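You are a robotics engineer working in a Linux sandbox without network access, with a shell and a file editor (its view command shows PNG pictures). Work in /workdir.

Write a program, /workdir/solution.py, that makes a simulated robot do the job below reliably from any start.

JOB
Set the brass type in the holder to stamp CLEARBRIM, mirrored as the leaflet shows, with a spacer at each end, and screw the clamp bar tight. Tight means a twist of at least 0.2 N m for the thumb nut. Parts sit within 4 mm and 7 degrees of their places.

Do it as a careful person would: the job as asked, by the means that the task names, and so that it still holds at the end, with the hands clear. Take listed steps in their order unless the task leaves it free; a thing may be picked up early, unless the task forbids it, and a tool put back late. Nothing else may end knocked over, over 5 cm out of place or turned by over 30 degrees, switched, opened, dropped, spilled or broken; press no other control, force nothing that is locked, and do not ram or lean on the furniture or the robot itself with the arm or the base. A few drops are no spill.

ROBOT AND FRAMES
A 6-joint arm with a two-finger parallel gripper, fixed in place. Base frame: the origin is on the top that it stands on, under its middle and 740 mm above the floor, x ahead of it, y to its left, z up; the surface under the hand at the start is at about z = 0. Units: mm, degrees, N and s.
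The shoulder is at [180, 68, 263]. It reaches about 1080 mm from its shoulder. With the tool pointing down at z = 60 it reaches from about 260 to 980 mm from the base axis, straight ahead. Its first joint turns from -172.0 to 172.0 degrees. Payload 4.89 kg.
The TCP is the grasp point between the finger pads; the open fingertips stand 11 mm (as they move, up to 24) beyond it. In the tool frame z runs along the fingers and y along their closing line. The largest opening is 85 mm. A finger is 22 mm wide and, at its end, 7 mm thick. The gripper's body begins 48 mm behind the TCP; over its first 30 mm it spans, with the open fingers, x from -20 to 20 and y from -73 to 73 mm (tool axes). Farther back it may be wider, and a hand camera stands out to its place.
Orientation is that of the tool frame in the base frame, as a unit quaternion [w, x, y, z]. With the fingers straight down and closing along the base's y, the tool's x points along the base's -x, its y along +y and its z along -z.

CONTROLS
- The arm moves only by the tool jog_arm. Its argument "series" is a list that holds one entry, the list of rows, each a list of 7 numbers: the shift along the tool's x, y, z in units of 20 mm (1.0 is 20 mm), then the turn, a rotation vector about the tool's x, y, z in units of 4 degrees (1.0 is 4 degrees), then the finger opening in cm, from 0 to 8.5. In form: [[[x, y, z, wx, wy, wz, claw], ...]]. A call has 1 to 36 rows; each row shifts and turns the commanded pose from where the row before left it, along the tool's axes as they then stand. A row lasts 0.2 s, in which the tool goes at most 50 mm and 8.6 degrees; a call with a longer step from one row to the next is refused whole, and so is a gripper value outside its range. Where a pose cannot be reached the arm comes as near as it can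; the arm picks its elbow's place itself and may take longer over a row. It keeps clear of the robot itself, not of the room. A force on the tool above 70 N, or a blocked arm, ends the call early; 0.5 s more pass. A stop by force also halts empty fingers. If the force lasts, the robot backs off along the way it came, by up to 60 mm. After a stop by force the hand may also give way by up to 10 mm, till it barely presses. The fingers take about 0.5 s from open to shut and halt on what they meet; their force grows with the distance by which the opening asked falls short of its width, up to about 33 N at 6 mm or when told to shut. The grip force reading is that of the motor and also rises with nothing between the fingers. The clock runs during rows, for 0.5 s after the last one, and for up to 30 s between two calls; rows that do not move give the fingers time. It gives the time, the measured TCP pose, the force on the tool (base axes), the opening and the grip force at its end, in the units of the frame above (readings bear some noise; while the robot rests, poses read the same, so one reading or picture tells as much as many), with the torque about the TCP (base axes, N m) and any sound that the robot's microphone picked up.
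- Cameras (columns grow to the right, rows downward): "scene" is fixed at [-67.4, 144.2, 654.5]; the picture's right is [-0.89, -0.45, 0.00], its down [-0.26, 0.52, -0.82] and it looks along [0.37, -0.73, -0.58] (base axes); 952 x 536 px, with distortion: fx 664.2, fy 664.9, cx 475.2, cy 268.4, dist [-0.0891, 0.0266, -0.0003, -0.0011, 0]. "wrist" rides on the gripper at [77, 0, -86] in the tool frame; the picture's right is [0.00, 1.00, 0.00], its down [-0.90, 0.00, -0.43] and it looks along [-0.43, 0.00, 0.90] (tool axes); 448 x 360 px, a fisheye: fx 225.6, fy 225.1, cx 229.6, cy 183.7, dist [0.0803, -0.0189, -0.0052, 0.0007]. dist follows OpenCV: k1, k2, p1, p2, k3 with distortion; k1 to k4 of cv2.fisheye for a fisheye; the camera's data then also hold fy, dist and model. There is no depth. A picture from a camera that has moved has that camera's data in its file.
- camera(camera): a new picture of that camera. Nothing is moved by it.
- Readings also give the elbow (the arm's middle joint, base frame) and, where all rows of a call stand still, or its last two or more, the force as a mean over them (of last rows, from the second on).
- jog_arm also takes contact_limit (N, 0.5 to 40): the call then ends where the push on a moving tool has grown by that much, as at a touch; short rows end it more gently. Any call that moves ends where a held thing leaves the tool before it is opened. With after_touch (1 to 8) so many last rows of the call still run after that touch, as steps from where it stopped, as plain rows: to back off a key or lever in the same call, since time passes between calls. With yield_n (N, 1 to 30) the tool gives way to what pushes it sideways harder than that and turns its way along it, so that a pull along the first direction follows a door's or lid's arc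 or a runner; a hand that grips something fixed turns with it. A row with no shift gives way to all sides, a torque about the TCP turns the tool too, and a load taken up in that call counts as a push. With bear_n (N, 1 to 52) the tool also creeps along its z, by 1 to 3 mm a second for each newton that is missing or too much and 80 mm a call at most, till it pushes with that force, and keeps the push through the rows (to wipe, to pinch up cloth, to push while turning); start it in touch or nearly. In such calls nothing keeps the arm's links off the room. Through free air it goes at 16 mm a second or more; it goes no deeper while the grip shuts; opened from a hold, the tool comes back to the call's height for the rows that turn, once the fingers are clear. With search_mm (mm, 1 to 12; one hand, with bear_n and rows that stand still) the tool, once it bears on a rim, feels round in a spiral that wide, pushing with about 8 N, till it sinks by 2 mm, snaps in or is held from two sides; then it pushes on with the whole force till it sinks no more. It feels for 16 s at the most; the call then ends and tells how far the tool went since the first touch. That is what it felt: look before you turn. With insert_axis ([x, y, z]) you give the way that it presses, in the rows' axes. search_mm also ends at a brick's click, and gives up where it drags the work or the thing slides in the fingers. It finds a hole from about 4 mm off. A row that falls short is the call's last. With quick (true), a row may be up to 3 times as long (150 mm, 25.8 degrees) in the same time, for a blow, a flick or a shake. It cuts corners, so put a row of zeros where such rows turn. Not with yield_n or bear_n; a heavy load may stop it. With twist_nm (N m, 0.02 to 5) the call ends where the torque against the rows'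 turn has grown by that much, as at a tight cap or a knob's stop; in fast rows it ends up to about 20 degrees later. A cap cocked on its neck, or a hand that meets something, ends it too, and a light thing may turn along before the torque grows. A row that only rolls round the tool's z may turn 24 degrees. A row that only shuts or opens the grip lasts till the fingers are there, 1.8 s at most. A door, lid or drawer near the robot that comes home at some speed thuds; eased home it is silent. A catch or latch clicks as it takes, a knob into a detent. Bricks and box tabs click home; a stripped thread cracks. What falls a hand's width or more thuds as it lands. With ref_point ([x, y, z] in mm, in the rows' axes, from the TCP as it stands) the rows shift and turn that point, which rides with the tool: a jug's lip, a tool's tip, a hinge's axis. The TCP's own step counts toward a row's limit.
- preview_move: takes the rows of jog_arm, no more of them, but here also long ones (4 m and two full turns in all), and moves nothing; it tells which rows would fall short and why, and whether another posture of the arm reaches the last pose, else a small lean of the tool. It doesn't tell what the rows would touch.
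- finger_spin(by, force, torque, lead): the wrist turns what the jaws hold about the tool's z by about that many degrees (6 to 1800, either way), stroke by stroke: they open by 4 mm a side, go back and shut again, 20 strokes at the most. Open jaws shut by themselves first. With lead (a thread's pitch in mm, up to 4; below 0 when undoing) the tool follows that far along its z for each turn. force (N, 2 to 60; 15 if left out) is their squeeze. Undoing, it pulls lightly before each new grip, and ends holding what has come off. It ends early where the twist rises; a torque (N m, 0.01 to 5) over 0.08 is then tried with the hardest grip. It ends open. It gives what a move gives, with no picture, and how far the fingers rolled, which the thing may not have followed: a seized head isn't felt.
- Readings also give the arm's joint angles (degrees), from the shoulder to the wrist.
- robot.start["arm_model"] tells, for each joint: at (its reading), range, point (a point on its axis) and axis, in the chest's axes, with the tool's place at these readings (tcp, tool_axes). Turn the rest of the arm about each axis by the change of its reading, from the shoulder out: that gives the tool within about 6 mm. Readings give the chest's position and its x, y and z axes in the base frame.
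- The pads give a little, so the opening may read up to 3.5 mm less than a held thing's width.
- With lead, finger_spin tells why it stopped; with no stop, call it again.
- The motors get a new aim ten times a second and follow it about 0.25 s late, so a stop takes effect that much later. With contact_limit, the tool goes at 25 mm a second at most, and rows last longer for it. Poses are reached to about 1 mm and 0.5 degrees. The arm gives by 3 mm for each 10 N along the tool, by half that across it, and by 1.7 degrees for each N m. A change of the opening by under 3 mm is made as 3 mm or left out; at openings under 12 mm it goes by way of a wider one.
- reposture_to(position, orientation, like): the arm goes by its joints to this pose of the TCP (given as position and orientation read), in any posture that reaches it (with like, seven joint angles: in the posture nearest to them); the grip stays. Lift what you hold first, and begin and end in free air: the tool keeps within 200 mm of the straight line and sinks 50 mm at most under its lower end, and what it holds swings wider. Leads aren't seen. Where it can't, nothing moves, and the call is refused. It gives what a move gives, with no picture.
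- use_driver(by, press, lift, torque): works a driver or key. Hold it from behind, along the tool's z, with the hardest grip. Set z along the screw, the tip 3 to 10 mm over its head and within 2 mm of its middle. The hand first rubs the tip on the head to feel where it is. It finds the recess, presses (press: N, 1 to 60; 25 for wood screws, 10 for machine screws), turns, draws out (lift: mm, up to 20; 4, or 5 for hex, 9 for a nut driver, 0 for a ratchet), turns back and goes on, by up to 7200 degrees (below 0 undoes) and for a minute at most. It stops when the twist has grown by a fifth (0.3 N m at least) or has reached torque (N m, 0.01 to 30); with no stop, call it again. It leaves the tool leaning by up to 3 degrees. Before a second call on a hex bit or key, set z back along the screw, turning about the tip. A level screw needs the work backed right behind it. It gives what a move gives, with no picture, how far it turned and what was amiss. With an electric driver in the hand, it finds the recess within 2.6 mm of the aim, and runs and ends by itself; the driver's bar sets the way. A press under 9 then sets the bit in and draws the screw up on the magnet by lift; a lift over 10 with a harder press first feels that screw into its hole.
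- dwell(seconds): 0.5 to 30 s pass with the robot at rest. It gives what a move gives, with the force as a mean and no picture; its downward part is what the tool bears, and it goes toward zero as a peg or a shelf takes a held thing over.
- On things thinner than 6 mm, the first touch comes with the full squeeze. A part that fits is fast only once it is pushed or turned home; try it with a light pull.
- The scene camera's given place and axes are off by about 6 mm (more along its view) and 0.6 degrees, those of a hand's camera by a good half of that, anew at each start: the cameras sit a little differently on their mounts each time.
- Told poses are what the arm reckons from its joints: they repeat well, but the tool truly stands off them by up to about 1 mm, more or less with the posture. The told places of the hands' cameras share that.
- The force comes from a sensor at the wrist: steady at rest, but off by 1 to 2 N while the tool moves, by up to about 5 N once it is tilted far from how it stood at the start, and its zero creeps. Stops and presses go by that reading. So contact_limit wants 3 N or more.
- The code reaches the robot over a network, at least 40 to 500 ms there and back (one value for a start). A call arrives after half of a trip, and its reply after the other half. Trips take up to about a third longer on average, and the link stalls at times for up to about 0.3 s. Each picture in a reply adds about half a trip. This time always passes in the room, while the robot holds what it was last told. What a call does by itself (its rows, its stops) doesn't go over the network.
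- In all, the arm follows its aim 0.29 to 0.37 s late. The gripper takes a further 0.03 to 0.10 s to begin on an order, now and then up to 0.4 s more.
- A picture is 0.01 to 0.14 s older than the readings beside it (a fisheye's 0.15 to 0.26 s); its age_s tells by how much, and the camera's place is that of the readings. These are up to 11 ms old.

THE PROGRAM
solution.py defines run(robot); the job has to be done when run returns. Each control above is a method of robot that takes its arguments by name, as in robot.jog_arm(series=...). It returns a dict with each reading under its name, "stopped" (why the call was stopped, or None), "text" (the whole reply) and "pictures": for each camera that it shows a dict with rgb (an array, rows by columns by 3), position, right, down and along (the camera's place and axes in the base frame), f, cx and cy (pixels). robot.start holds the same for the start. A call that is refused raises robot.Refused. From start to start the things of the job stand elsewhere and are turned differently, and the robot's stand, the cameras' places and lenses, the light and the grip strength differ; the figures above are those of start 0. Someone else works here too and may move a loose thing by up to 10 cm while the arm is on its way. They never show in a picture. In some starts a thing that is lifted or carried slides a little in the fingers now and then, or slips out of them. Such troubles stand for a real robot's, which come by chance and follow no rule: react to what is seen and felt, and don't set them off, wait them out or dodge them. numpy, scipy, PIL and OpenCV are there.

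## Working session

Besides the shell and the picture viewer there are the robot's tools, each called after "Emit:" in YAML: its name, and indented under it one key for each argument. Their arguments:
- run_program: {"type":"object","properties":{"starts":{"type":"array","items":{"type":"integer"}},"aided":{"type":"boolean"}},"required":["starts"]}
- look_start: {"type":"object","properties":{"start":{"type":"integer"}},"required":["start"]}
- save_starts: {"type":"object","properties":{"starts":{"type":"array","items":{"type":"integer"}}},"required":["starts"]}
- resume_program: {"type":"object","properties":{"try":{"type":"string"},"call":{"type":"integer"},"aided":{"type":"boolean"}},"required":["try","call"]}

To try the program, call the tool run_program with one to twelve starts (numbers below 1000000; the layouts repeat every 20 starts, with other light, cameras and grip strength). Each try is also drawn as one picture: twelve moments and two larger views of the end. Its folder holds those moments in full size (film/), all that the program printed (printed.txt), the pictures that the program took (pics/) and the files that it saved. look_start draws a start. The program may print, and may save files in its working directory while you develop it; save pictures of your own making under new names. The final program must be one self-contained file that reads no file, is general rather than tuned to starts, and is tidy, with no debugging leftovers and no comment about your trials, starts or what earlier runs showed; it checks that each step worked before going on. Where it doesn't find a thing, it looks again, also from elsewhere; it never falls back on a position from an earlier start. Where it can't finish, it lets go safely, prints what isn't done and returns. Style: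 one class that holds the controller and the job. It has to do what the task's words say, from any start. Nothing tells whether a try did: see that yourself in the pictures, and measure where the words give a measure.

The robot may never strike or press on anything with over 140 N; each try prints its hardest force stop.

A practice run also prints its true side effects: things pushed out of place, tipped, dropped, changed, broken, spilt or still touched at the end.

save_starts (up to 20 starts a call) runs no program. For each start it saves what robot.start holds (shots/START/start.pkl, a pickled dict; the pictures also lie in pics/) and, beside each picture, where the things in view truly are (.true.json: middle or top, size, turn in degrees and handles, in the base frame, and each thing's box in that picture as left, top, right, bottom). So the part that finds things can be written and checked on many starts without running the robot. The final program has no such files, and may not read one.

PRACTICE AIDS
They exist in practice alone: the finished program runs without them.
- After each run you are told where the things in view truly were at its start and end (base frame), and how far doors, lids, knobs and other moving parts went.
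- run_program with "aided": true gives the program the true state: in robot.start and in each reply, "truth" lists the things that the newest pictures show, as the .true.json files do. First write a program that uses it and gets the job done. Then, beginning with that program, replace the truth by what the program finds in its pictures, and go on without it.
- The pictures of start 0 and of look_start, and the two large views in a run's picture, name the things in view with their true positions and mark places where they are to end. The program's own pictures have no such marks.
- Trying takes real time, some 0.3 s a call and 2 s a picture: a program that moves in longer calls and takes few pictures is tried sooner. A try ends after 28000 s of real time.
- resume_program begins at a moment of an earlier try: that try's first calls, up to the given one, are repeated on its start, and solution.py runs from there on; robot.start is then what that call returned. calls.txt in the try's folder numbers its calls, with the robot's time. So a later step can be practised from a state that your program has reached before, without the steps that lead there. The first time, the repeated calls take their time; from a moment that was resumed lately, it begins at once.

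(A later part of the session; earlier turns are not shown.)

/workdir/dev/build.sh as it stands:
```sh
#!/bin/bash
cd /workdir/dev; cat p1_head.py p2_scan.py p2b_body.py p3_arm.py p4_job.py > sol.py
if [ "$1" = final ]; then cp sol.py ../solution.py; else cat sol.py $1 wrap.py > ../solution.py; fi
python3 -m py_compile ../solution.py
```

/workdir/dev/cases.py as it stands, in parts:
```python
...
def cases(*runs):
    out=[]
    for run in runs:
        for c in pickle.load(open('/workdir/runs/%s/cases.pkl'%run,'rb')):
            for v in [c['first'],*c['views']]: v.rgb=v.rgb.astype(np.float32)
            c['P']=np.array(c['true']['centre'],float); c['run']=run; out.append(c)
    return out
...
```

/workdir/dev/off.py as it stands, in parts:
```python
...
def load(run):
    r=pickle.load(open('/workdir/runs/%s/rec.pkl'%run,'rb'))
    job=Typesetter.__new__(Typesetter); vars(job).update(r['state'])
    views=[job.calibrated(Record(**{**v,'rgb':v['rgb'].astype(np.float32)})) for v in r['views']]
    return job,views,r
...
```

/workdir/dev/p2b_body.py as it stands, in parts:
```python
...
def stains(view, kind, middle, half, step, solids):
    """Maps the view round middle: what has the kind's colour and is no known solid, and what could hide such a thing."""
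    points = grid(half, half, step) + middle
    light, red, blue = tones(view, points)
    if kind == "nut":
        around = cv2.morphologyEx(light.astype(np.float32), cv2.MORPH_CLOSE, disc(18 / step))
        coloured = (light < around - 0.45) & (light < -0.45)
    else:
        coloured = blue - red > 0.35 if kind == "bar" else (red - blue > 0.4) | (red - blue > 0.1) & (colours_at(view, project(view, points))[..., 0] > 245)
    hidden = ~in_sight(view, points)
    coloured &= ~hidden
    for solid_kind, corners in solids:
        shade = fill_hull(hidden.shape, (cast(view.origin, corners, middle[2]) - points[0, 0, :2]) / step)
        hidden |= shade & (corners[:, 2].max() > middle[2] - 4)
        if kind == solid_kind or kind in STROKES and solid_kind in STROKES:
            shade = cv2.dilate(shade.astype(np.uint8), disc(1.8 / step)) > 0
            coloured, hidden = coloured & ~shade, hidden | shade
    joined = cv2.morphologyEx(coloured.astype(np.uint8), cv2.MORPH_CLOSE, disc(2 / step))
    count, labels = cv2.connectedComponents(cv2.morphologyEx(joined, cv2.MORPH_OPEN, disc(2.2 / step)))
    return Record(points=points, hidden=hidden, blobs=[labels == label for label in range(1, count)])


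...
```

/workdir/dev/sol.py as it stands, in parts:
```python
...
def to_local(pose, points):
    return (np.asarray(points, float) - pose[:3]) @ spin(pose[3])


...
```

```bash
cd /workdir/dev && cat p3_arm.py
```

```text
class Typesetter:
    """Drives the arm and does the job."""

    def __init__(self, robot):
        self.robot = robot
        self.accept(robot.start)
        self.aim, self.aim_axes, self.gap = self.tip, self.axes, min(robot.start["finger_gap"], 85.0)
        model = robot.start["arm_model"]
        self.hub = np.array(robot.start["chest position"]) + model["point"][0]
        self.arm_offset = float(np.dot(np.subtract(model["tcp"], model["point"][0]), model["axis"][1]))
        self.lens_axes = self.axes.T @ read_picture(robot.start["pictures"]["wrist"]).axes
        self.lens_at, self.lens_bias, self.mount = LENS_AT, np.zeros(3), np.zeros(6)
        self.holder = None
        self.cards = np.full(201, 300.0)
        self.things, self.places = [], []
        self.held = self.lost = None

    # ------------------------------------------------------------ motion

    def accept(self, reply):
        w, x, y, z = reply["orientation"]
        self.reply = reply
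        self.axes = Rotation.from_quat([x, y, z, w]).as_matrix()
        self.tip = np.array(reply["position"], float) + TIP * self.axes[:, 2]
        return reply

    def heading(self, tip):
        """Direction of the arm's plane for this tip."""
        x, y = tip[:2] - self.hub[:2]
        return math.degrees(math.atan2(y, x) - math.asin(self.arm_offset / max(math.hypot(x, y), 200)))

    def wrist_angle(self, tip, yaw):
        return wrap(self.heading(tip) - yaw + 180)

    def overturn(self, tip, yaw):
        """What has to be added to this yaw to bring it within the wrist's range."""
        wrist = self.wrist_angle(tip, yaw)
        return wrist - np.clip(wrist, -WRIST_RANGE, WRIST_RANGE)

    def hand_axes(self, tip, yaw, lean=0.0):
        """Axes nearest to this yaw that the wrist allows, with the wrist leaning towards the middle of the bench."""
        axes = pointing_down(yaw + self.overturn(tip, yaw))
        if not lean:
            return axes
        about = np.cross(UP, to_base(self.holder, [0, -150, 0]) - tip)
        return turn(lean * about / (np.linalg.norm(about) + 1e-6)) @ axes

    def rows(self, start, end, stride, sweep=8.0):
        """Rows along a straight line between two (tip, axes); the hand turns the way that the wrist allows."""
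        (origin, first), (tip, axes) = start, end
        swing = wrap(self.heading(tip) - self.heading(origin))
        swing -= self.wrist_angle(tip, yaw_of(axes)) - self.wrist_angle(origin, yaw_of(first))
        tilt = turn_between(first, spin(-swing) @ axes)
        count = math.ceil(max(np.linalg.norm(tip - origin) / stride, (abs(swing) + np.linalg.norm(tilt)) / sweep, 1))
        frames = [spin(swing * i / count) @ first @ turn(tilt * i / count) for i in range(count + 1)]
        places = [origin + (tip - origin) * i / count - TIP * frames[i][:, 2] for i in range(count + 1)]
        return [[*((places[i + 1] - places[i]) @ frames[i] / 20).tolist(),
                 *(turn_between(frames[i], frames[i + 1]) / 4).tolist(), self.gap / 10] for i in range(count)]

    def reaches(self, tips, axes):
        """Whether the arm can go from where it is through these tips."""
        poses = [(self.aim, self.aim_axes), *((np.array(tip, float), axes) for tip in tips)]
        rows = [row for start, end in zip(poses, poses[1:]) for row in self.rows(start, end, 80, 25)]
        return "would fall short" not in self.robot.preview_move(series=[rows])

    def move(self, tip, axes=None, stride=40.0, touch=None):
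        """Moves the tip; with touch, only till it meets that force. Tells whether it was stopped."""
        tip, axes = np.array(tip, float), self.aim_axes if axes is None else axes
        rows = self.rows((self.aim, self.aim_axes), (tip, axes), stride)
        options = {} if touch is None else {"contact_limit": touch}
        for first in range(0, len(rows), 36):
            stopped = self.accept(self.robot.jog_arm(series=[rows[first:first + 36]], **options))["stopped"]
            if stopped or "short by" in self.reply["text"]:
                break
        far = np.linalg.norm(tip - self.aim) > 30
        trust = 1.0 if stopped or np.linalg.norm(self.tip - tip) > 3 else 0.4 if far else 0.0
        self.aim = tip + trust * (self.tip - tip)
        self.aim_axes = axes @ turn(trust * turn_between(axes, self.axes))
        if self.held and (self.reply["finger_gap"] < 8 or "left the tool" in (stopped or "")):
            raise RuntimeError(f"the {self.held.kind} slipped in the fingers")
        return bool(stopped)

    def ahead(self, step):
        """The aim shifted along the holder's axes."""
        return self.aim + spin(self.holder[3]) @ step

    def feel(self, tip):
        """Creeps towards a tip and tells whether something is in the way; a stop counts when it comes twice at one place."""
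        for _ in range(6):
            before = self.tip
            if not self.move(tip, stride=0.5, touch=3):
                return False
            if math.dist(before, self.tip) < 0.8:
                break
        return True

    def lower_to(self, height):
        """Goes straight down; tells whether something is in the way."""
        tip = [*self.aim[:2], height]
        return self.move(tip, stride=3, touch=5) and self.feel(tip)

    def open_to(self, gap):
        self.gap = float(gap)
        self.move(self.aim)
        return self.reply["finger_gap"]

    def travel(self, tip, axes, stride=40.0, level=HOVER):
        """Goes up, across and down. The hand never swings round near the cards behind the holder."""
        tip = np.array(tip, float)
        level = max(level, tip[2])
        stops = [([*self.aim[:2], level], self.aim_axes)] if self.aim[2] < level - 4 else []
        turns = np.linalg.norm(turn_between(self.aim_axes, axes)) > 20
        if self.holder is not None and (turns or math.dist(self.aim[:2], tip[:2]) > 100):
            for end, facing in ((self.aim, self.aim_axes), (tip, axes)):
                x, y, _ = to_local(self.holder, end)
                if y > 60:
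                    stops.append(([*to_base(self.holder, [np.clip(x, -230, 230), 30, 0])[:2], level], facing))
        stops += [([*tip[:2], level], axes)] + ([(tip, axes)] if level - tip[2] > 0.5 else [])
        for stop, facing in stops:
            if self.move(stop, facing, stride):
                raise RuntimeError("the arm met something on its way")

    def touch_down(self, height, play=2.5):
        """Lowers the tip till it meets what should stop it at this height; gives how much higher that was."""
        early = self.aim[2] > height + 3.5 and self.lower_to(height + 3)
        return self.tip[2] - height if early or self.feel([*self.aim[:2], height - play]) else -math.inf

    # ------------------------------------------------------------ looking

    def raw_look(self):
        view = read_picture(self.robot.camera(camera="wrist")["pictures"]["wrist"])
        return changed(view, gap=self.reply["finger_gap"], told_tip=self.tip, told_axes=self.axes)

    def calibrated(self, view, mount=None):
        origin, tool = view.origin - self.lens_bias, view.axes @ self.lens_axes.T
        view = changed(view, origin=origin, tool=tool, tip=origin + tool @ (TIP * UP - self.lens_at))
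        return remounted(view, self.mount if mount is None else mount)

    def look(self):
        return self.calibrated(self.raw_look())

    def go_look(self, x, y, height, side):
        """Takes the camera over a place in the holder's frame, on the given side of the tip."""
        yaw = self.holder[3] + side
        tip = to_base(self.holder, [x, y, height]) - LENS_AT[0] * spin(yaw)[:, 0]
        choices = [self.hand_axes(tip, yaw, lean) for lean in (0, 7, 14)]
        self.travel(tip, next((axes for axes in choices[:-1] if self.reaches([tip], axes)), choices[-1]))

    def find_holder(self):
        """Finds the holder roughly from afar and confirms it with the wrist camera."""
        high = max(self.aim[2], 300.0)
        self.move([*self.aim[:2], high])
        self.open_to(40)
        scene = read_picture(self.robot.start["pictures"]["scene"])
        middle = scene.origin - scene.axes[:, 2] * scene.origin[2] / scene.axes[2, 2]
        for swing in (0, 30, -30, 15):
            if swing:
                out = middle[:2] - self.hub[:2]
                aside = spin(swing) @ np.array([*out * 480 / np.linalg.norm(out), 0]) + [*self.hub[:2], high]
                self.travel(aside, pointing_down(self.heading(aside) + 180))
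                scene = read_picture(self.robot.camera(camera="scene")["pictures"]["scene"])
            score, pose = max((search_holder(view, middle, 700, 4, range(0, 360, 4)) for view in (scene, self.look())),
                              key=lambda found: found[0])
            if score < 0.62:
                continue
            over = to_base(pose, [0, 20, high])
            self.travel(over, self.hand_axes(over, pose[3] - 90))
            score, pose = search_holder(self.look(), pose, 260, 2, pose[3] + np.array([*range(-6, 7), *range(174, 187)]))
            if score > 0.7:
                self.holder = pose
                return
        raise RuntimeError("the holder was not found")

    def calibrate(self):
        """Finds the holder's exact pose together with how the wrist camera sits on its mount."""
        shots = []
        for station in ((0, -10, 130, -90), (-125, -25, HOVER, -90), (125, -25, HOVER, -90),
                        (125, 25, HOVER, 90), (-125, 25, HOVER, 90), (0, 10, 130, 90)):
            self.go_look(*station)
            shots.append(self.raw_look())
        self.fit_lens(shots)
        self.fit_mount(shots)
        self.open_to(14)
        over = to_base(self.holder, [0, -24, HOVER])
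        self.travel(over, self.hand_axes(over, self.holder[3] + 90))
        higher = self.touch_down(self.holder[2] + PLATE_TOP, 4)
        self.move(over)
        self.open_to(40)
        self.holder[2] += higher if abs(higher) < 3 else 0
        if self.fit_mount(shots) < 0.6:
            raise RuntimeError("the holder's edges were not made out")
        for shot in shots:
            self.notice(self.calibrated(shot))

    def fit_lens(self, shots):
        """The told camera place is the told hand's plus a fixed part and a bias in the base frame."""
        self.lens_axes = Rotation.from_matrix([shot.told_axes.T @ shot.axes for shot in shots]).mean().as_matrix()
        terms = [np.hstack([shot.axes @ self.lens_axes.T, np.eye(3)]) for shot in shots]
        offsets = [shot.origin - shot.told_tip + TIP * shot.told_axes[:, 2] - term[:, :3] @ LENS_AT
                   for shot, term in zip(shots, terms)]
        both = np.linalg.lstsq(np.vstack([*terms, 0.1 * np.eye(6)]), np.concatenate([*offsets, np.zeros(6)]))[0]
        self.lens_at, self.lens_bias = LENS_AT + both[:3], both[3:]

    def fit_mount(self, shots):
        outline = OUTLINE["holder"]
        poses = [align(self.calibrated(shot), outline, self.holder, 16, (-1, 0, 1)) for shot in shots]
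        for reach in (5, 5, 4, 2.5, 1.5):
            edges = [find_edges(self.calibrated(shot), outline, pose, reach) for shot, pose in zip(shots, poses)]

            def errors(values):
                pose = np.array([*values[:2], self.holder[2], values[2]])
                misses = [edge_errors(self.calibrated(shot, values[3:]), found, pose) for shot, found in zip(shots, edges)]
                return np.concatenate([*misses, values[3:] * np.repeat([0.1, 1.0], 3)])

            result = least_squares(errors, [*self.holder[[0, 1, 3]], *self.mount], loss="cauchy", f_scale=0.25 * reach)
            self.holder[[0, 1, 3]], self.mount = result.x[:3], result.x[3:]
            poses = [self.holder] * len(shots)
        return agreement(result.fun[:-6], edges)

    # ------------------------------------------------------------ what lies where

    def card_at(self, x):
        return self.cards[np.clip(np.rint(np.asarray(x) / 5).astype(int) + 100, 0, 200)]

    def forget(self, thing):
        self.things = [other for other in self.things if other is not thing]

    def notice(self, view):
        """Takes what a view shows into the list of loose things."""
        self.cards = np.minimum(self.cards, card_front(view, self.holder))
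        for thing in self.things:
            top = to_base(thing.pose, grid(3, 3, 3, SIZE[thing.kind][2] - 2))
            if thing.kind != "bar" and in_sight(view, top).all() and is_bench(view, top).mean() > 0.5:
                self.forget(thing)
        for thing in scan(view, self.holder):
            x, y, _ = to_local(self.holder, thing.pose[:3])
            taken = any(place.filled and place.kind != "bar" and math.dist(place.pose[:2], thing.pose[:2]) < 12
                        for place in self.places)
            if y < self.card_at(x) + 5 and not taken:
                self.things = [old for old in self.things if old.kind == "bar" or math.dist(old.pose[:2], thing.pose[:2]) > 11]
                self.things.append(changed(thing, view=view))

    def solids(self):
        """The kinds and corners of all that is known to stand here."""
        solids = [(thing.kind, corners_of(body_of(thing))) for thing in self.things + [p for p in self.places if p.filled]]
        blocks = [("wall", 0, (SLOT_BACK + WALL_BACK) / 2, WALL_END, (WALL_BACK - SLOT_BACK) / 2, WALL_TOP)]
        for side in (-1, 1):
            blocks += [("wall", side * (SLOT_END + WALL_END) / 2, 9, (WALL_END - SLOT_END) / 2, 11, WALL_TOP),
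                       ("nut", side * STUD_X, STUD_Y, 2.8, 2.8, STUD_TOP)]
        for kind, x, y, half_x, half_y, top in blocks:
            corners = itertools.product((x - half_x, x + half_x), (y - half_y, y + half_y), (PLATE_TOP, top))
            solids.append((kind, to_base(self.holder, list(corners))))
        return solids

    def tops(self, points, without=None):
        """The height of what stands at the points."""
        local = to_local(self.holder, points)
        x, y = local[..., 0], local[..., 1]
        top = np.maximum.reduce([
            (PLATE_TOP + 0.7) * within(local, PLATE_HALF[0], -PLATE_HALF[1], PLATE_HALF[1]),
            SLOT_FLOOR * within(local, WALL_END, SLOT_FRONT, WALL_BACK),
            WALL_TOP * (within(local, WALL_END, SLOT_FRONT, WALL_BACK) & ~within(local, SLOT_END, SLOT_FRONT, SLOT_BACK)),
            STUD_TOP * (np.hypot(abs(x) - STUD_X, y - STUD_Y) < 4.5),
            (y - self.card_at(x)) / CARD_SLOPE]) + self.holder[2]
        for thing in self.things + [place for place in self.places if place.filled]:
            width, depth, height = SIZE[thing.kind]
            local = to_local(thing.pose, points)
            if thing is not without:
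                inside = within(local, width / 2, -depth / 2, depth / 2)
                inside &= thing.kind != "nut" or np.hypot(local[..., 0], local[..., 1]) < width / 2
                top = np.where(inside, np.maximum(top, thing.pose[2] + height), top)
        return top
```

```bash
cd /workdir/dev && cat p4_job.py
```

```text
    def loose(self, kind):
        return [thing for thing in self.things if thing.kind == kind]

    def survey(self, kind=None, near=(0, 0)):
        """Looks over the bench; given a kind, nearest first and only till one more of that kind shows."""
        known = len(self.loose(kind))
        stations = [(0, 30, -90), (317, 20, 0), (317, -200, 0), (0, -250, -90), (0, -110, -90), (-317, -200, 180), (-317, 20, 180)]
        if kind:
            stations += [(x, y, -90) for x in (-200, 200) for y in (30, -110, -300)]
            stations.sort(key=lambda station: math.dist(station[:2], near[:2]))
        self.open_to(40)
        for x, y, side in stations:
            self.go_look(x, y, 130, side)
            self.notice(self.look())
            if len(self.loose(kind)) > known:
                return

    def find_bar(self):
        """Searches for the bar from high up and fits its outline from nearer."""
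        self.things = [thing for thing in self.things if thing.kind != "bar"]
        self.open_to(40)
        for x, y in ((0, -130), (130, -220), (-130, -60), (-130, -220), (130, -60)):
            self.go_look(x, y, 280, -90)
            view = self.look()
            score, pose = search_bar(view, self.holder)
            if score > 0.5:
                self.go_look(*to_local(self.holder, pose[:3])[:2] - [0, 50], 150, -90)
                view = self.look()
                pose, score = fit_thing([view], "bar", align(view, OUTLINE["bar"], pose, 12, range(-3, 4)))
                if score > 0.5:
                    self.things.append(Record(kind="bar", pose=pose, score=score, view=view))
                    return

    def find(self, kind, near):
        if not self.loose(kind):
            self.find_bar() if kind == "bar" else self.survey(kind, to_local(self.holder, near))
        if not self.loose(kind):
            raise RuntimeError(f"no loose {kind} was found")
        return min(self.loose(kind), key=lambda thing: math.dist(thing.pose[:2], near[:2]))

    # ------------------------------------------------------------ taking and putting down

    @staticmethod
    def grip_styles(kind):
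        """The hand's turn against the thing, the tip's shift along the hand's x, and whether that suits the thing's place.

        A type goes in with the fingers' edge just short of its right side, where its neighbour will be.
        """
        if kind == "bar":
            return [(turned, shift, True) for turned in (0, 180) for shift in (28, 40, 14, 0)]
        if kind == "nut":
            return [(0, 0, True), (180, 0, True), (0, 5, False), (0, -5, False)]
        flush = SIZE[kind][0] / 2 - FINGER_HALF - 1
        spare = [(turned, shift, False) for turned in (0, 90, 180, 270) for shift in (0, 6, -6)]
        return [(0, flush, True), (180, -flush, True), *spare]

    def choose_grip(self, thing, goal):
        """The best grip that is clear of all around and within reach; one that suits the goal where there is one."""
        kind, grips = thing.kind, []
        width, depth, height = SIZE[kind]
        usual, highest = dict(bar=(7.0, 7.5), nut=(4.0, 5.0), spacer=(11.5, 13.0)).get(kind, (11.5, 16.0))
        for (order, (turned, shift, suits)), extra, lean in itertools.product(
                enumerate(self.grip_styles(kind)), range(0, 360, SYMMETRY[kind]), (0, 4, 8, 13, 18)):
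            pose, span = thing.pose + [0, 0, 0, extra], width if turned % 180 else depth
            yaw = pose[3] + turned
            foot = pose[:3] + shift * spin(yaw)[:, 0]
            if self.overturn(foot, yaw):
                continue
            axes = self.hand_axes(foot, yaw, lean)
            points = foot + hand_points(span + 7) @ axes.T
            needed = np.max(self.tops(points, thing) + 0.8 - points[:, 2])
            suits = (suits and not lean and needed <= highest and goal is not None
                     and abs(self.wrist_angle(goal, goal[3] + turned)) < WRIST_RANGE - 6)
            rise = max(needed, usual if suits else min(usual, 8.0))
            swing = abs(self.wrist_angle(foot, yaw) - self.wrist_angle(self.aim, yaw_of(self.aim_axes)))
            cost = 20 * (not suits) + lean + 0.5 * rise + 0.1 * order + swing / 100 + 30 * abs(axes[2, 1])
            if rise <= height - 3:
                grips.append((cost, Record(kind=kind, pose=pose, turned=turned, tip=foot + rise * UP, axes=axes,
                                           span=span, suits=suits, lean=lean)))
        tried = []
        for _, grip in sorted(grips, key=lambda entry: entry[0]):
            tried.append((grip.suits, grip.lean))
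            above = [*grip.tip[:2], max(HOVER, CARRY + grip.tip[2] - grip.pose[2]) + 3]
            if tried.count(tried[-1]) <= 2 and self.reaches([above, grip.tip - 2 * UP], grip.axes):
                return grip
        raise RuntimeError(f"the {kind} cannot be gripped where it lies")

    def look_at(self, thing):
        """Looks from where the hand is, and forgets the thing unless it is seen again, be it dimly in the hand's shade."""
        view = self.look()
        self.notice(view)
        self.forget(thing)
        if not any(math.dist(other.pose[:2], thing.pose[:2]) < 11 for other in self.loose(thing.kind)):
            guess = thing.pose if thing.kind in STROKES else align(view, OUTLINE[thing.kind], thing.pose, 4)
            pose, score = fit_thing([view], thing.kind, guess)
            if score > (0.7 if thing.kind in STROKES else 0.55) and math.dist(pose[:2], thing.pose[:2]) < 5:
                self.things.append(Record(kind=thing.kind, pose=pose, score=score, view=view))

    def take(self, kind, goal, near=None):
        """Picks up a loose thing of this kind; without a goal any grip will do."""
        near = goal if near is None else near
        for _ in range(10):
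            thing = self.find(kind, near[:3])
            near, grip = thing.pose, self.choose_grip(thing, goal)
            above = np.array([*grip.tip[:2], max(HOVER, thing.pose[2] + 40)])
            if thing.view is None or math.dist(thing.view.tip, above) > 16 or thing.view.told_tip is not self.tip:
                self.open_to(40)
                self.travel(above, grip.axes)
                self.look_at(thing)
                continue
            self.grasp(thing, grip, above)
            if grip.suits or goal is None:
                return
            near = self.put_aside()
        raise RuntimeError(f"the {kind} was not picked up")

    def grasp(self, thing, grip, above):
        self.gap = grip.span + 7
        self.move(above, grip.axes)
        if self.lower_to(grip.tip[2]) or math.dist(self.tip, grip.tip) > 2:
            raise RuntimeError(f"the fingers did not get round the {thing.kind}")
        if abs(self.open_to(0) - grip.span + 0.7) > 2.5:
            raise RuntimeError(f"the fingers did not close squarely on the {thing.kind}")
        self.forget(thing)
        view = self.look()
        pose, score = fit_thing([view], grip.kind, [*grip.pose[:3], yaw_of(view.tool) - grip.turned])
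        ahead = np.cross(UP, view.tool[:, 1]) / np.linalg.norm(np.cross(UP, view.tool[:, 1]))
        squared = np.column_stack([ahead, -view.tool[:, 1], np.cross(view.tool[:, 1], ahead)]) @ spin(-grip.turned)
        hold = view.tip - pose[:3]
        hold -= (hold @ view.tool[:, 1]) * view.tool[:, 1]
        self.held = changed(grip, view=view, pose=pose, score=score, hold=hold @ squared, hand=squared.T @ view.tool)
        self.move(self.aim + 6 * UP, stride=3)

    def slid(self):
        """Whether the thing in the hand no longer sits as it was gripped."""
        held = self.held
        pose, score = fit_thing([changed(held.view, rgb=self.look().rgb)], held.kind, held.pose)
        turned = abs(pose[3] - held.pose[3]) * (held.kind != "nut")
        self.last = (pose - held.pose, score, held.score)
        return abs((pose[:3] - held.pose[:3]) @ held.view.tool[:, 0]) > 1.5 or turned > 4 or score < 0.6 * held.score

    def carry(self, pose):
        """Takes the thing in the hand to above this pose; gives the height of the tip with the thing set down there."""
        tip = to_base(pose, self.held.hold)
        level = CARRY + self.holder[2] + self.held.hold[2] + 12 * (self.held.kind == "bar")
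        axes = spin(pose[3]) @ self.held.hand
        if self.held.kind == "bar" and np.linalg.norm(turn_between(self.aim_axes, axes)) > 15:
            for facing in (self.aim_axes, axes):
                self.travel([*to_base(self.holder, [0, -130, 0])[:2], level], facing, 25, level)
        self.travel([*tip[:2], level], axes, 25, level)
        return tip[2]

    def release(self):
        span, self.held = self.held.span, None
        self.open_to(span + 6)
        self.move([*self.aim[:2], max(HOVER, self.aim[2] + 25)], stride=15)
        self.open_to(40)

    def put_aside(self):
        """Sets the thing in the hand down on a free spot in front of the holder."""
        width, depth, _ = SIZE[self.held.kind]
        spots = [np.array([*to_base(self.holder, [x, y, 0]), self.holder[3]]) for x in range(-160, 161, 40) for y in range(-100, -281, -30)]
        around = grid(width / 2 + 24, depth / 2 + 36, 5)
        spot = min(spots, key=lambda pose: 1000 * np.mean(self.tops(to_base(pose, around)) > self.holder[2] + 1) * len(spots)
                   + math.dist(pose[:2], self.aim[:2]))
        spot[3] += self.overturn(spot, spot[3] + self.held.turned)
        self.touch_down(self.carry(spot), 5)
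        self.things.append(Record(kind=self.held.kind, pose=spot, view=None))
        self.release()
        return spot

    # ------------------------------------------------------------ the job

    def list_places(self):
        """The places in the leaflet's order: the row from the right, then the bar and the two nuts."""
        places, edge = [], SLOT_END
        for kind in ("spacer", *WORD, "spacer"):
            places.append((kind, [edge - SIZE[kind][0] / 2, SLOT_BACK - SIZE[kind][1] / 2, SLOT_FLOOR]))
            edge -= SIZE[kind][0]
        places.append(("bar", [0, STUD_Y, PLATE_TOP]))
        places += [("nut", [side * STUD_X, STUD_Y, PLATE_TOP + SIZE["bar"][2]]) for side in (1, -1)]
        self.places = [Record(kind=kind, pose=np.array([*to_base(self.holder, at), self.holder[3]]), filled=False)
                       for kind, at in places]

    def beside(self, place, step):
        return np.array([*to_base(place.pose, step), place.pose[3]])

    def set_piece(self, place):
        """Stands a type or spacer in the slot and slides it against the back wall and its neighbour."""
        last = place is self.places[len(WORD) + 1]
        self.take(place.kind, place.pose)
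        floor = self.carry(self.beside(place, [-4, -1.5, 0]))
        if self.slid():
            raise RuntimeError(f"the {place.kind} slid in the fingers")
        if last:
            if self.lower_to(floor + WALL_TOP - SLOT_FLOOR + 2.5):
                raise RuntimeError("something stands over the end of the slot")
            if not self.feel(self.ahead([7, 0, 0])):
                raise RuntimeError("the last letter was not felt")
            self.move(self.ahead([-1.0, 0, 0]))
        if abs(self.touch_down(floor)) > 2:
            raise RuntimeError(f"the {place.kind} did not reach the slot's floor")
        self.move(self.ahead([0, 0, 0.6]))
        self.feel(self.ahead([0, 5, 0]))
        self.move(self.ahead([0, -0.6, 0]))
        self.feel(self.ahead([3 if last else 8, 0, 0]))
        self.move(self.ahead([-0.1, 0.4, -0.5]))
        self.release()
        self.confirm(place)

    def sits(self, view, place):
        """Whether the view shows the right thing, the right way round, in this place."""
        pose, score = fit_thing([view], place.kind, place.pose)
        turned = abs(pose[3] - place.pose[3]) * (place.kind != "nut")
        self.last = (to_local(place.pose, pose[:3]), turned, score)
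        return score > (0.86 if place.kind in STROKES else 0.5) and math.dist(pose[:2], place.pose[:2]) < 2.6 and turned < 4

    def shows(self, place):
        """Checks a place from where the hand is and, failing that, from two other sides."""
        x, y, _ = to_local(self.holder, place.pose[:3])
        for station in (None, (x, y - 15, 100, -90), (x + 30, y + 15, 100, 90)):
            if station:
                self.go_look(*station)
            if self.sits(self.look(), place):
                return True
        return False

    def confirm(self, place):
        place.filled = self.shows(place)
        if not place.filled:
            self.lost = Record(kind=place.kind, place=place.pose[:3])
            raise RuntimeError(f"the {place.kind} does not sit in its place")

    def set_row(self):
        """Sets the row from the right; where a piece is found amiss, those left of it come out again."""
        row = self.places[:-3]
        for _ in range(3):
            for place in row:
                if not place.filled:
                    self.persist(self.set_piece, place)
            self.go_look(0, -10, 100, -90)
            view = self.look()
            amiss = next((i for i, place in enumerate(row) if not self.sits(view, place) and not self.shows(place)), None)
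            if amiss is None:
                return
            for place in row[amiss:]:
                place.filled = False
            self.go_look(0, -10, 100, -90)
            self.notice(self.look())
            self.persist(self.clear_slot)
        raise RuntimeError("the row does not read as it should")

    def clear_slot(self):
        """Takes the loose things out of the slot, from the left."""
        while True:
            inside = [thing for thing in self.things
                      if within(to_local(self.holder, thing.pose[:3]), WALL_END, SLOT_FRONT - 8, WALL_BACK)]
            if not inside:
                return
            thing = min(inside, key=lambda thing: to_local(self.holder, thing.pose[:3])[0])
            self.take(thing.kind, None, thing.pose)
            self.put_aside()

    def set_bar(self, place):
        """Lowers the bar onto both studs, as far as the fingers can go beside the type, and lets it slide down."""
        self.take("bar", place.pose)
        self.carry(place.pose)
        if self.slid():
            raise RuntimeError("the bar slid in the fingers")
        self.touch_down(self.holder[2] + SLOT_FLOOR + SIZE["M"][2] + 3, 2)
        if self.tip[2] - self.held.hold[2] > self.holder[2] + STUD_TOP - 1.5:
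            raise RuntimeError("the bar did not go over the studs")
        self.release()
        self.press_bar(place)
        self.confirm(place)

    def press_bar(self, place):
        """Presses the bar down near each end till both ends are felt to lie on the plate."""
        top, seated = place.pose[2] + SIZE["bar"][2], 0
        self.open_to(14)
        for side in (1, -1) * 4:
            over = to_base(place.pose, [side * 90, -4, HOVER - PLATE_TOP])
            self.travel(over, self.hand_axes(over, self.holder[3] - 90))
            seated = seated + 1 if abs(self.touch_down(top)) < 1.2 else 0
            if seated == 2:
                break
            if not seated:
                self.move([*self.aim[:2], max(top, self.aim[2] - 8)], stride=0.6, touch=12)
        self.move(over)
        self.open_to(40)

    def start_nut(self, place):
        """Puts a nut over the end of its stud and lets go of it."""
        self.take("nut", place.pose)
        thread = self.carry(place.pose) + THREAD
        if self.slid():
            raise RuntimeError("the nut slid in the fingers")
        if self.touch_down(thread) > 2:
            self.accept(self.robot.jog_arm(series=[[[0] * 7] * 5], bear_n=4, search_mm=3))
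            self.aim, self.aim_axes = self.tip, self.axes
        if abs(self.tip[2] - thread) > 2:
            raise RuntimeError("the nut did not go onto the stud")
        self.held = None
        self.open_to(36)

    def twist(self, degrees, torque, lead):
        """Turns what stands between the fingers; tells whether the wrist felt that torque."""
        reply = self.accept(self.robot.finger_spin(by=degrees, force=15, torque=torque, lead=lead))
        self.aim, self.aim_axes, self.gap = self.tip, self.axes, 36.0
        return "torque asked" in (reply["stopped"] or "")

    def nut_height(self, place):
        """Feels how far the nut on this stud stands above its seat, and leaves the open fingers round it."""
        self.travel([*place.pose[:2], HOVER + 10], self.hand_axes(place.pose, place.pose[3] + 180))
        self.open_to(14)
        top = place.pose[2] + SIZE["nut"][2]
        higher = self.touch_down(top + THREAD, THREAD + 2.5) + THREAD
        self.move(self.aim + 4 * UP)
        self.open_to(38)
        if not -2 < higher < THREAD + 2 or self.lower_to(place.pose[2] + higher + 4.5):
            raise RuntimeError("the nut is not on its stud")
        return higher

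    def screw_down(self, place):
        """Runs a started nut down its stud till it lies on the bar and bears more than the twist asked for."""
        tight = False
        for spare in (0.05, 0.05, 0.05, 0.05, 0.04, 0.03, 0.02, 0.02, 0.0):
            higher = self.nut_height(place)
            if tight and higher < 1.2:
                break
            tight = self.twist(900.0, TIGHT + spare, 1.0)
        else:
            raise RuntimeError("the nut is not tight")
        self.twist(60.0, TIGHT + 0.1, 1.0)
        self.move([*self.aim[:2], HOVER + 10], stride=15)
        self.confirm(place)

    # ------------------------------------------------------------ mishaps

    def let_go(self):
        """Sets down what the hand holds and gets the hand free."""
        if self.held and self.accept(self.robot.dwell(seconds=0.6))["finger_gap"] > 8:
            self.put_aside()
        if self.held:
            self.lost, self.held = Record(kind=self.held.kind, place=self.tip), None
        if self.gap < 25:
            self.open_to(max(self.reply["finger_gap"] + 6, 25))
        self.move([*self.aim[:2], max(self.aim[2], HOVER)], stride=10)

    def recover(self):
        """Frees the hand and looks for what it has lost."""
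        self.let_go()
        if self.lost:
            lost, self.lost = self.lost, None
            self.find_bar() if lost.kind == "bar" else self.survey(lost.kind, to_local(self.holder, lost.place))

    def persist(self, step, *arguments):
        """Does a step, and after a mishap recovers and does it again."""
        trouble = None
        for _ in range(TRIES):
            try:
                if trouble:
                    self.recover()
                return step(*arguments)
            except (RuntimeError, self.robot.Refused) as error:
                trouble = error
                print(f"Mishap: {error}")
        raise RuntimeError(str(trouble))

    def work(self):
        self.persist(self.find_holder)
        self.persist(self.calibrate)
        self.list_places()
        self.persist(self.survey)
        self.persist(self.find_bar)
        self.set_row()
        self.persist(self.set_bar, self.places[-3])
        for place in self.places[-2:]:
            self.persist(self.start_nut, place)
            self.persist(self.screw_down, place)
        self.go_look(0, -40, 150, -90)
        view = self.look()
        for place in self.places:
            self.sits(view, place)


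def run(robot):
    Typesetter(robot).work()
```

```bash
cd /workdir/dev && cat wrap.py x_drop.py cases.py t10.py t11.py off.py lg.sh sm.py; ls /workdir /workdir/runs | head -120
```

```text
# ======== development wrapper ========
def run(robot):
    import pickle, traceback, time as _t
    np.set_printoptions(suppress=True, precision=2, linewidth=200)
    logf = open('log.txt', 'w'); calls = []; views = []
    def log(*a): __import__('builtins').print(*a, file=logf, flush=True)
    def print_(*a): log('!!', *a); print_.real(*a)
    import builtins; print_.real = builtins.print; globals()['print'] = print_
    class Proxy:
        start = robot.start; Refused = robot.Refused
        def __getattr__(s, name):
            def call(**kw):
                r = getattr(robot, name)(**kw); calls.append(name)
                if name == 'preview_move': log('   #%d preview' % len(calls), r['text'][:60])
                elif name != 'camera' and 'position' in r:
                    log('   #%d %s%s t=%.0f' % (len(calls), name, {k: v for k, v in kw.items() if k != 'series'} or '', r['time']), r['position'], 'F', r['ft_force'], 'Tz', r['torque'][2], 'gap', r['finger_gap'], (r['stopped'] or '')[:70],
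                        {k: r[k] for k in r if k not in ('stopped', 'text', 'time', 'position', 'orientation', 'ft_force', 'torque', 'finger_gap', 'gripper_force', 'joint angles', 'elbow', 'chest position', 'chest axes', 'truth', 'pictures', 'mean force', "joints allow a turn about the tool's z of")} or '')
                return r
            return call
    def short(v):
        if isinstance(v, Record): return '<%s>' % ' '.join(short(getattr(v, k)) for k in ('kind', 'pose', 'score', 'turned', 'tip', 'suits', 'lean') if hasattr(v, k))
        if isinstance(v, (list, tuple)): return '[' + ' '.join(short(x) for x in v) + ']'
        if isinstance(v, np.ndarray): return str(v) if v.ndim == 1 else 'M'
        if isinstance(v, float): return '%.2f' % v
        return str(v)
    quiet = ('ahead accept heading wrist_angle lean_needed hand_axes rows reaches shift move open_to travel risen_axes calibrated look raw_look persist shows confirm overturn forget go_look card_at tops loose fills beside accept notice fit_lens ' + globals().get('QUIET', '')).split()
    def trace(name, f):
        def g(self, *a, **k):
            log('>', name, short(a), k or '')
            r = f(self, *a, **k)
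            log('<', name, short(r), short(self.held.hold) if name == 'grasp' else '', short(self.last) if name in ('slid', 'sits') else '')
            return r
        return g
    for name, f in list(vars(Typesetter).items()):
        if callable(f) and not name.startswith('__') and name not in quiet and not isinstance(f, staticmethod): setattr(Typesetter, name, trace(name, f))
    raw = Typesetter.raw_look
    def raw_look(self):
        v = raw(self); views.append(dict(vars(v), rgb=v.rgb.astype(np.uint8), call=len(calls))); log('   #%d view %d' % (len(calls), len(views) - 1)); return v
    Typesetter.raw_look = raw_look
    job = Typesetter(Proxy())
    try:
        getattr(job, globals().get('ENTRY', 'work'))()
    except Exception:
        log(traceback.format_exc()); print(traceback.format_exc()[-200:])
    log('holder', job.holder, 'mount', job.mount, 'bias', job.lens_bias, 'at', job.lens_at, 'cpu', _t.process_time())
    pickle.dump(dict(views=views, truth=robot.start.get('truth'), state={k: getattr(job, k) for k in ('holder', 'mount', 'lens_bias', 'lens_at', 'lens_axes', 'cards')}), open('rec.pkl', 'wb'))

ENTRY = 'probe'
def probe(self):
    import pickle
    rng = np.random.default_rng(int(abs(self.tip[0]) * 10))
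    self.persist(self.find_holder); self.persist(self.calibrate); self.list_places(); self.persist(self.survey); self.persist(self.find_bar)
    for place in self.places[:4]: self.persist(self.set_piece, place)
    cases = []
    name = lambda k: {'spacer': 'end spacer', 'nut': 'thumb nut', 'bar': 'clamp bar'}.get(k, 'letter %s type' % k.lower())
    for kind, at, pitch in (('A', (-20, -200), 35), ('I', (150, -200), 30), ('spacer', (60, -220), 45), ('M', (-150, -220), 45), ('R', (5, 14), 10), ('B', (-50, -2), 25), ('R', (-130, -45), 20), ('nut', (100, -160), 55), ('nut', (120, -8), 20), ('bar', (10, -20), 3)):
        try:
            self.take(kind, None, to_base(self.holder, [*at, 0]))
            spot = np.array([*to_base(self.holder, [*at, 0]), self.holder[3] + (3 if kind == 'bar' else 0)])
            spot[3] += self.overturn(spot, spot[3] + self.held.turned)
            self.carry(spot)
            self.move(self.aim + 3 * UP, self.aim_axes @ turn([rng.uniform(-8, 8), pitch, 0]))
            self.held = None; self.open_to(45); self.move(self.aim + 15 * UP); self.open_to(40)
            self.go_look(*at, 130, -90)
            reply = self.robot.camera(camera='wrist')
            first = self.look()
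            near = [t for t in reply['truth'] if t['name'] == name(kind)]
            if not near: print(kind, 'unseen'); continue
            true = min(near, key=lambda t: math.dist(t['centre'][:2], spot[:2]))
            P = np.array(true['centre'], float); views = []
            for side in (-90, -45, 0, 45):
                for sign in (1, -1):
                    yaw = self.holder[3] + side
                    tip = P * [1, 1, 0] + spin(yaw) @ [-67, sign * (1 if side in (-90, 0) else -1) * 105, 62]
                    axes = self.hand_axes(tip, yaw)
                    if to_local(self.holder, tip)[1] < 110 and self.reaches([tip], axes):
                        self.travel(tip, axes, level=62); views.append(self.look())
            pack = lambda v: changed(v, rgb=v.rgb.astype(np.uint8))
            cases.append(dict(kind=kind, true=true, spot=spot, first=pack(first), views=[pack(v) for v in views], holder=self.holder, cards=self.cards,
                              things=[Record(kind=t.kind, pose=t.pose) for t in self.things + [p for p in self.places if p.filled]]))
            pickle.dump(cases, open('cases.pkl', 'wb'))
            if kind != 'bar': self.things.append(Record(kind='T', pose=np.array([*P[:2], P[2] - 11, 0.0]), view=None, dummy=True))
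            print(kind, np.round(to_local(self.holder, P)))
        except RuntimeError as e:
            print(kind, e); self.let_go()
Typesetter.probe = probe
import sys; sys.path.insert(0,'/workdir/dev')
from off import *
def cases(*runs):
    out=[]
    for run in runs:
        for c in pickle.load(open('/workdir/runs/%s/cases.pkl'%run,'rb')):
            for v in [c['first'],*c['views']]: v.rgb=v.rgb.astype(np.float32)
            c['P']=np.array(c['true']['centre'],float); c['run']=run; out.append(c)
    return out
def crop(v,P,half=26,scale=3):
    c=np.round(project(v,P)).astype(int); im=cv2.copyMakeBorder(v.rgb.astype(np.uint8),200,200,200,200,cv2.BORDER_CONSTANT)
    c=np.clip(c,-100,[540,450])+200
    return cv2.resize(im[c[1]-half:c[1]+half,c[0]-half:c[0]+half],None,fx=scale,fy=scale,interpolation=cv2.INTER_CUBIC)
import sys,time; sys.path.insert(0,'/workdir/dev')
from cases import *
C=cases(*sys.argv[2:]); ims=[]
sel=eval(sys.argv[1])
for i,c in enumerate(C):
    if c['kind']=='spacer' or i not in sel: continue
    job=Typesetter.__new__(Typesetter); job.holder=c['holder']; job.cards=c['cards']; job.things=c['things']; job.places=[]
    t=time.time(); mid=np.array([*c['P'][:2]+[3,-3],job.holder[2]+18])
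    body,miss=fit_body(c['views'],c['kind'],mid,job.solids(),job.tops) if c['kind']!='nut' else fit_nut(c['views'],mid,job.tops)
    if body is None: print(i,c['kind'],None); continue
    up=body.axes[:,2]
    print(i,c['kind'],'miss %.2f'%miss,'d',body.middle-c['P'],'tilt %.0f/%d'%(np.degrees(np.arccos(up[2])),c['true']['tilt']),'z-comp',body.axes[2],'z %.1f %.1f'%(corners_of(body)[:,2].min(),corners_of(body)[:,2].max()),c['true']['foot_top_z'],'%.1fs'%(time.time()-t))
    if c['kind']=='bar': continue
    row=[]
    for v in c['views']:
        im=crop(v,c['P']).copy(); o=np.round(project(v,c['P']))-26
        for p in project(v,corners_of(body)): cv2.circle(im,tuple(((p-o+0.5)*3).astype(int).tolist()),1,(255,0,0),-1)
        a,b=[tuple(((project(v,p)-o+0.5)*3).astype(int).tolist()) for p in (body.middle,body.middle+up*16)]
        cv2.arrowedLine(im,a,b,(0,255,255),1); row.append(im)
    ims+=row+[row[0]*0]*(8-len(row))
if ims: mont(ims,8)
import sys,time; sys.path.insert(0,'/workdir/dev')
from cases import *
C=cases('022_start9','022_start0'); ims=[]
for i in (3,6,14,15,16,7,8,17,18):
    c=C[i]
    job=Typesetter.__new__(Typesetter); job.holder=c['holder']; job.cards=c['cards']; job.things=c['things']; job.places=[]
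    mid=np.array([*c['P'][:2],job.holder[2]+18]); row=[]
    for v in c['views'][:4]:
        m=stains(v,c['kind'],mid,36,0.6,job.solids())
        im=np.clip(colours_at(v,project(v,m.points)),0,255).astype(np.uint8); im=(255*(im/255.)**0.7).astype(np.uint8)
        light,red,blue=tones(v,m.points)
        b=np.clip((red-blue)*200+30 if c['kind']!='nut' else 200+light*100,0,255).astype(np.uint8); b=np.dstack([b]*3)
        b[m.hidden,2]=200
        for bl in m.blobs: cv2.drawContours(b,cv2.findContours(bl.astype(np.uint8),cv2.RETR_LIST,cv2.CHAIN_APPROX_NONE)[0],-1,(255,0,0),1)
        row+=[im,b]
    ims+=row+[row[0]*0]*(8-len(row))
mont(ims,8,1.3)
import sys,pickle,json,glob,importlib.util,numpy as np
sys.path.insert(0,'/workdir/dev')
np.set_printoptions(suppress=True,precision=2,linewidth=220)
import sol
from sol import *
from mont import mont
def load(run):
    r=pickle.load(open('/workdir/runs/%s/rec.pkl'%run,'rb'))
    job=Typesetter.__new__(Typesetter); vars(job).update(r['state'])
    views=[job.calibrated(Record(**{**v,'rgb':v['rgb'].astype(np.float32)})) for v in r['views']]
    return job,views,r
def truth(start):
    out={}
    for cam in ('scene','wrist'):
        for t in json.load(open('/workdir/shots/%d/pics/000_%s.true.json'%(start%20,cam)))['things']:
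            n=t['name']; k={'end spacer':'spacer','thumb nut':'nut','clamp bar':'bar'}.get(n, n[7].upper() if n.startswith('letter') else None)
            if k and 'centre' in t: out[(k,tuple(t['centre']))]=Record(kind=k,pose=np.array([*t['centre'][:2],0,t['yaw']]))
    return list(out.values())
def recal(run):
    job,views,r=load(run)
    raw=[Record(**{**v,'rgb':v['rgb'].astype(np.float32)}) for v in r['views']]
    job.mount=np.zeros(6); job.holder=job.holder+[4,-4,0,0.7]
    sc=job.fit_mount(raw[2:8])
    return job,[job.calibrated(v) for v in raw],sc
#!/bin/bash
# lg.sh run [pattern]
grep -v '^   #' /workdir/runs/$1/log.txt | grep -v '^> \(find\|choose\|slid\|look_at\|grasp\|carry\|release\|touch\|fit_m\|take\)' | grep -v '^< \(find \|carry\|release\|take\|set_\)' | cut -c1-${2:-170}
import sys,re,glob
for d in sorted(glob.glob('/workdir/runs/%s_start*'%sys.argv[1]),key=lambda d:int(d.split('start')[1])):
    L=open(d+'/log.txt').read().split('\n'); out=[]; call=0; cur=''
    for l in L:
        m=re.match(r'   #(\d+)',l)
        if m: call=m.group(1)
        if l.startswith('> set_') and '<' in l: cur=l.split('<')[1].split()[0]
        if l.startswith('!!'): out.append('#%s %s'%(call,l[3:].replace('; trying again','')[:70]))
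        if l.startswith('< tighten'): out.append('T'+l.split()[2])
        if l.startswith('< put_aside'): out.append('aside:'+cur)
        if l.startswith('> survey [') and not l.startswith('> survey []'): out.append('#%s search %s'%(call,l.split('[')[1].split()[0]))
        if re.match(r'\w*Error',l): out.append(l[:80])
    fin=[l for l in L if l.startswith('< sits')][-14:]
    print(d.split('/')[-1],'calls',call,'DONE' if any(l.startswith('< work') for l in L) else 'FAILED',''.join('+' if 'True' in l else '-' for l in fin),'|','; '.join(out))
/workdir:
__pycache__
dev
pics
runs
shots
solution.py
start0

/workdir/runs:
002_start5
003_start5
004_start5
005_start5
006_start5
007_start5
008_start5
009_start0
009_start14
009_start15
009_start23
009_start4
009_start6
010_start14
010_start15
010_start23
010_start4
010_start6
010_start8
011_start6
012_start6
012_start8
013_start8
014_start8
015_start8
016_start8
017_start8
018_start0
018_start1
018_start2
018_start3
018_start5
018_start6
019_start0
020_start10
020_start11
020_start12
020_start13
020_start7
020_start9
021_start12
022_start0
022_start9
023_start7
```

View /workdir/start0/pics/000_scene.png

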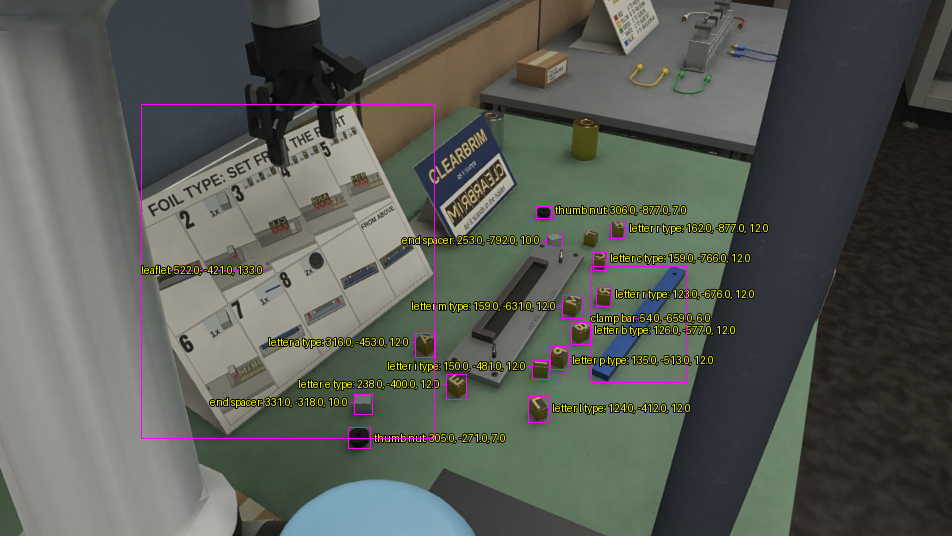

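```bash
cd /workdir/dev && python3 - <<'E'
import pickle,numpy as np
np.set_printoptions(suppress=True,precision=2,linewidth=200)
s=pickle.load(open('/workdir/shots/0/start.pkl','rb'))
m=s['arm_model']
for k in m: print(k, np.array(m[k]) if k!='text' else '')
print(s['chest position'])
from cases import *
C=cases('022_start9','022_start0')
for i,c in enumerate(C): print(i,c['kind'],to_local(c['holder'],c['P']),c['true'].get('tilt'),c['true']['foot_top_z'],len(c['views']))
E
sed -i 's/(red - blue > 0.4) |/(red - blue > 0.28) |/' p2b_body.py; ./build.sh; python3 t10.py "range(20)" 022_start9 022_start0
```

```text
at [-60.43  12.52   0.    96.43 108.97  89.98 -60.37]
range [[-170.  170.]
 [ -95.  112.]
 [   0.    0.]
 [   2.  164.]
 [ -66.  273.]
 [-170.  170.]
 [-175.  175.]]
point [[  60.     0.     0. ]
 [ 180.    68.1    0. ]
 [ 180.    68.1    0. ]
 [ 111.6  -76.7  414.9]
 [ 294.5 -399.1  287.7]
 [ 405.  -336.4  287.7]
 [ 454.4 -423.4  187.7]]
axis [[ 0.    0.    1.  ]
 [ 0.87  0.49  0.  ]
 [ 0.    0.    0.  ]
 [ 0.87  0.49  0.  ]
 [-0.87 -0.49  0.  ]
 [-0.49  0.87 -0.  ]
 [ 0.   -0.   -1.  ]]
slides [False False False False False False False]
tcp [ 454.5 -423.5   45.7]
tool_axes [[-1.  0. -0.]
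 [ 0.  1. -0.]
 [ 0. -0. -1.]]
[-0.0, -0.2, 263.0]
0 A [ -55.92 -103.58   11.4 ] 0 [0.0, 23.0] 8
1 I [123.12 -62.75   5.4 ] 90 [0.0, 12.0] 8
2 spacer [  46.94 -251.68    9.4 ] 0 [0.0, 19.0] 8
3 M [ -84.03 -216.55   10.4 ] 90 [0.0, 23.0] 8
4 R [-21.84 -25.61  24.4 ] 90 [14.0, 35.0] 8
5 B [-55.83  -9.58  27.4 ] 15 [14.0, 42.0] 7
6 R [-55.88 -59.58  10.4 ] 90 [0.0, 21.0] 8
7 nut [ 131.01 -178.76   11.4 ] 90 [-5.0, 29.0] 7
8 nut [121.18  -7.75  25.4 ] 90 [9.0, 43.0] 7
9 bar [ 13.15 -30.65  41.4 ] 6 [33.0, 51.0] 8
10 A [ -14.06 -162.82   23.8 ] 180 [12.0, 35.0] 7
11 I [ 132.01 -199.56   17.8 ] 90 [11.0, 25.0] 8
12 spacer [  60.97 -179.69   22.8 ] 90 [12.0, 33.0] 7
13 M [-115.01 -191.01   11.8 ] 0 [0.0, 23.0] 4
14 R [-9.34 -9.82 26.8 ] 90 [14.0, 40.0] 7
15 B [-47.34  -7.88  27.8 ] 18 [14.0, 43.0] 7
16 R [-138.19  -88.05   10.8 ] 90 [0.0, 21.0] 6
17 nut [120.76 -63.58   6.8 ] 0 [0.0, 13.0] 3
18 nut [114.65   0.41  25.8 ] 90 [9.0, 43.0] 7
19 bar [ 10.7  -31.78  28.8 ] 42 [0.0, 59.0] 8
0 A miss 0.29 d [ 0.83  0.27 -1.26] tilt 2/0 z-comp [ 0.01 -0.03  1.  ] z -1.2 22.6 [0.0, 23.0] 0.6s
1 I miss 0.13 d [ 0.8  -0.16  1.52] tilt 91/90 z-comp [-1.   -0.09 -0.01] z 0.5 14.6 [0.0, 12.0] 0.6s
3 M miss 0.20 d [-0.   -0.07  1.4 ] tilt 92/90 z-comp [-1.   -0.01 -0.03] z 0.6 24.3 [0.0, 23.0] 0.6s
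4 R miss 0.22 d [ 0.3  -0.21  1.54] tilt 91/90 z-comp [ 0.02  1.   -0.01] z 15.8 37.3 [14.0, 35.0] 0.6s
5 B miss 0.28 d [ 0.44 -1.16  1.18] tilt 15/15 z-comp [-0.01  0.25  0.97] z 15.3 42.4 [14.0, 42.0] 0.6s
6 R miss 0.16 d [0.07 0.24 1.23] tilt 90/90 z-comp [-0.02  1.    0.  ] z 1.6 22.9 [0.0, 21.0] 0.6s
7 nut miss 0.67 d [ 0.33 -0.33 -0.4 ] tilt 90/90 z-comp [-1.  0.  0.] z -1.2 24.4 [-5.0, 29.0] 5.7s
8 nut miss 0.63 d [ 2.5 -2.5 -0.4] tilt 90/90 z-comp [-1.  0.  0.] z 12.8 38.4 [9.0, 43.0] 6.1s
9 bar miss 0.37 d [ 0.77 -0.48  0.37] tilt 6/6 z-comp [-0.02 -0.1   0.99] z 31.8 52.9 [33.0, 51.0] 1.0s
10 A miss 0.48 d [-0.1  -0.69  1.38] tilt 0/180 z-comp [-0.01  0.    1.  ] z 13.8 37.0 [12.0, 35.0] 0.6s
11 I miss 0.35 d [-1.62 -0.2   0.87] tilt 90/90 z-comp [-1.   -0.02  0.01] z 12.6 25.1 [11.0, 25.0] 0.7s
13 M miss 0.20 d [-0.5  -0.09 -1.31] tilt 2/0 z-comp [0.02 0.04 1.  ] z -1.4 22.7 [0.0, 23.0] 0.4s
14 R miss 0.48 d [ 0.92 -0.69  1.34] tilt 88/90 z-comp [0.22 0.97 0.04] z 15.8 40.8 [14.0, 40.0] 0.6s
15 B miss 0.30 d [ 0.17 -0.65  1.22] tilt 106/18 z-comp [-0.03  0.96 -0.28] z 16.3 42.8 [14.0, 43.0] 0.6s
16 R miss 0.16 d [-0.26 -0.32  0.59] tilt 89/90 z-comp [0.03 1.   0.01] z 0.7 22.4 [0.0, 21.0] 0.6s
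17 nut miss 0.79 d [ 0.83 -0.33  2.53] tilt 167/0 z-comp [ 0.21 -0.1  -0.97] z 0.2 17.6 [0.0, 13.0] 2.5s
18 nut miss 0.73 d [ 0.33 -0.83  0.37] tilt 96/90 z-comp [-0.99 -0.01 -0.1 ] z 13.0 39.4 [9.0, 43.0] 5.9s
19 bar miss 0.05 d [-0.03 -1.22 -0.96] tilt 38/42 z-comp [-0.09 -0.61  0.79] z 1.9 54.2 [0.0, 59.0] 1.1s
```

```bash
cd /workdir/dev && python3 t10.py "[0,1,3,4,5,10,11,14,15,16]" 022_start9 022_start0 >/dev/null
```

```text
(no output)
```

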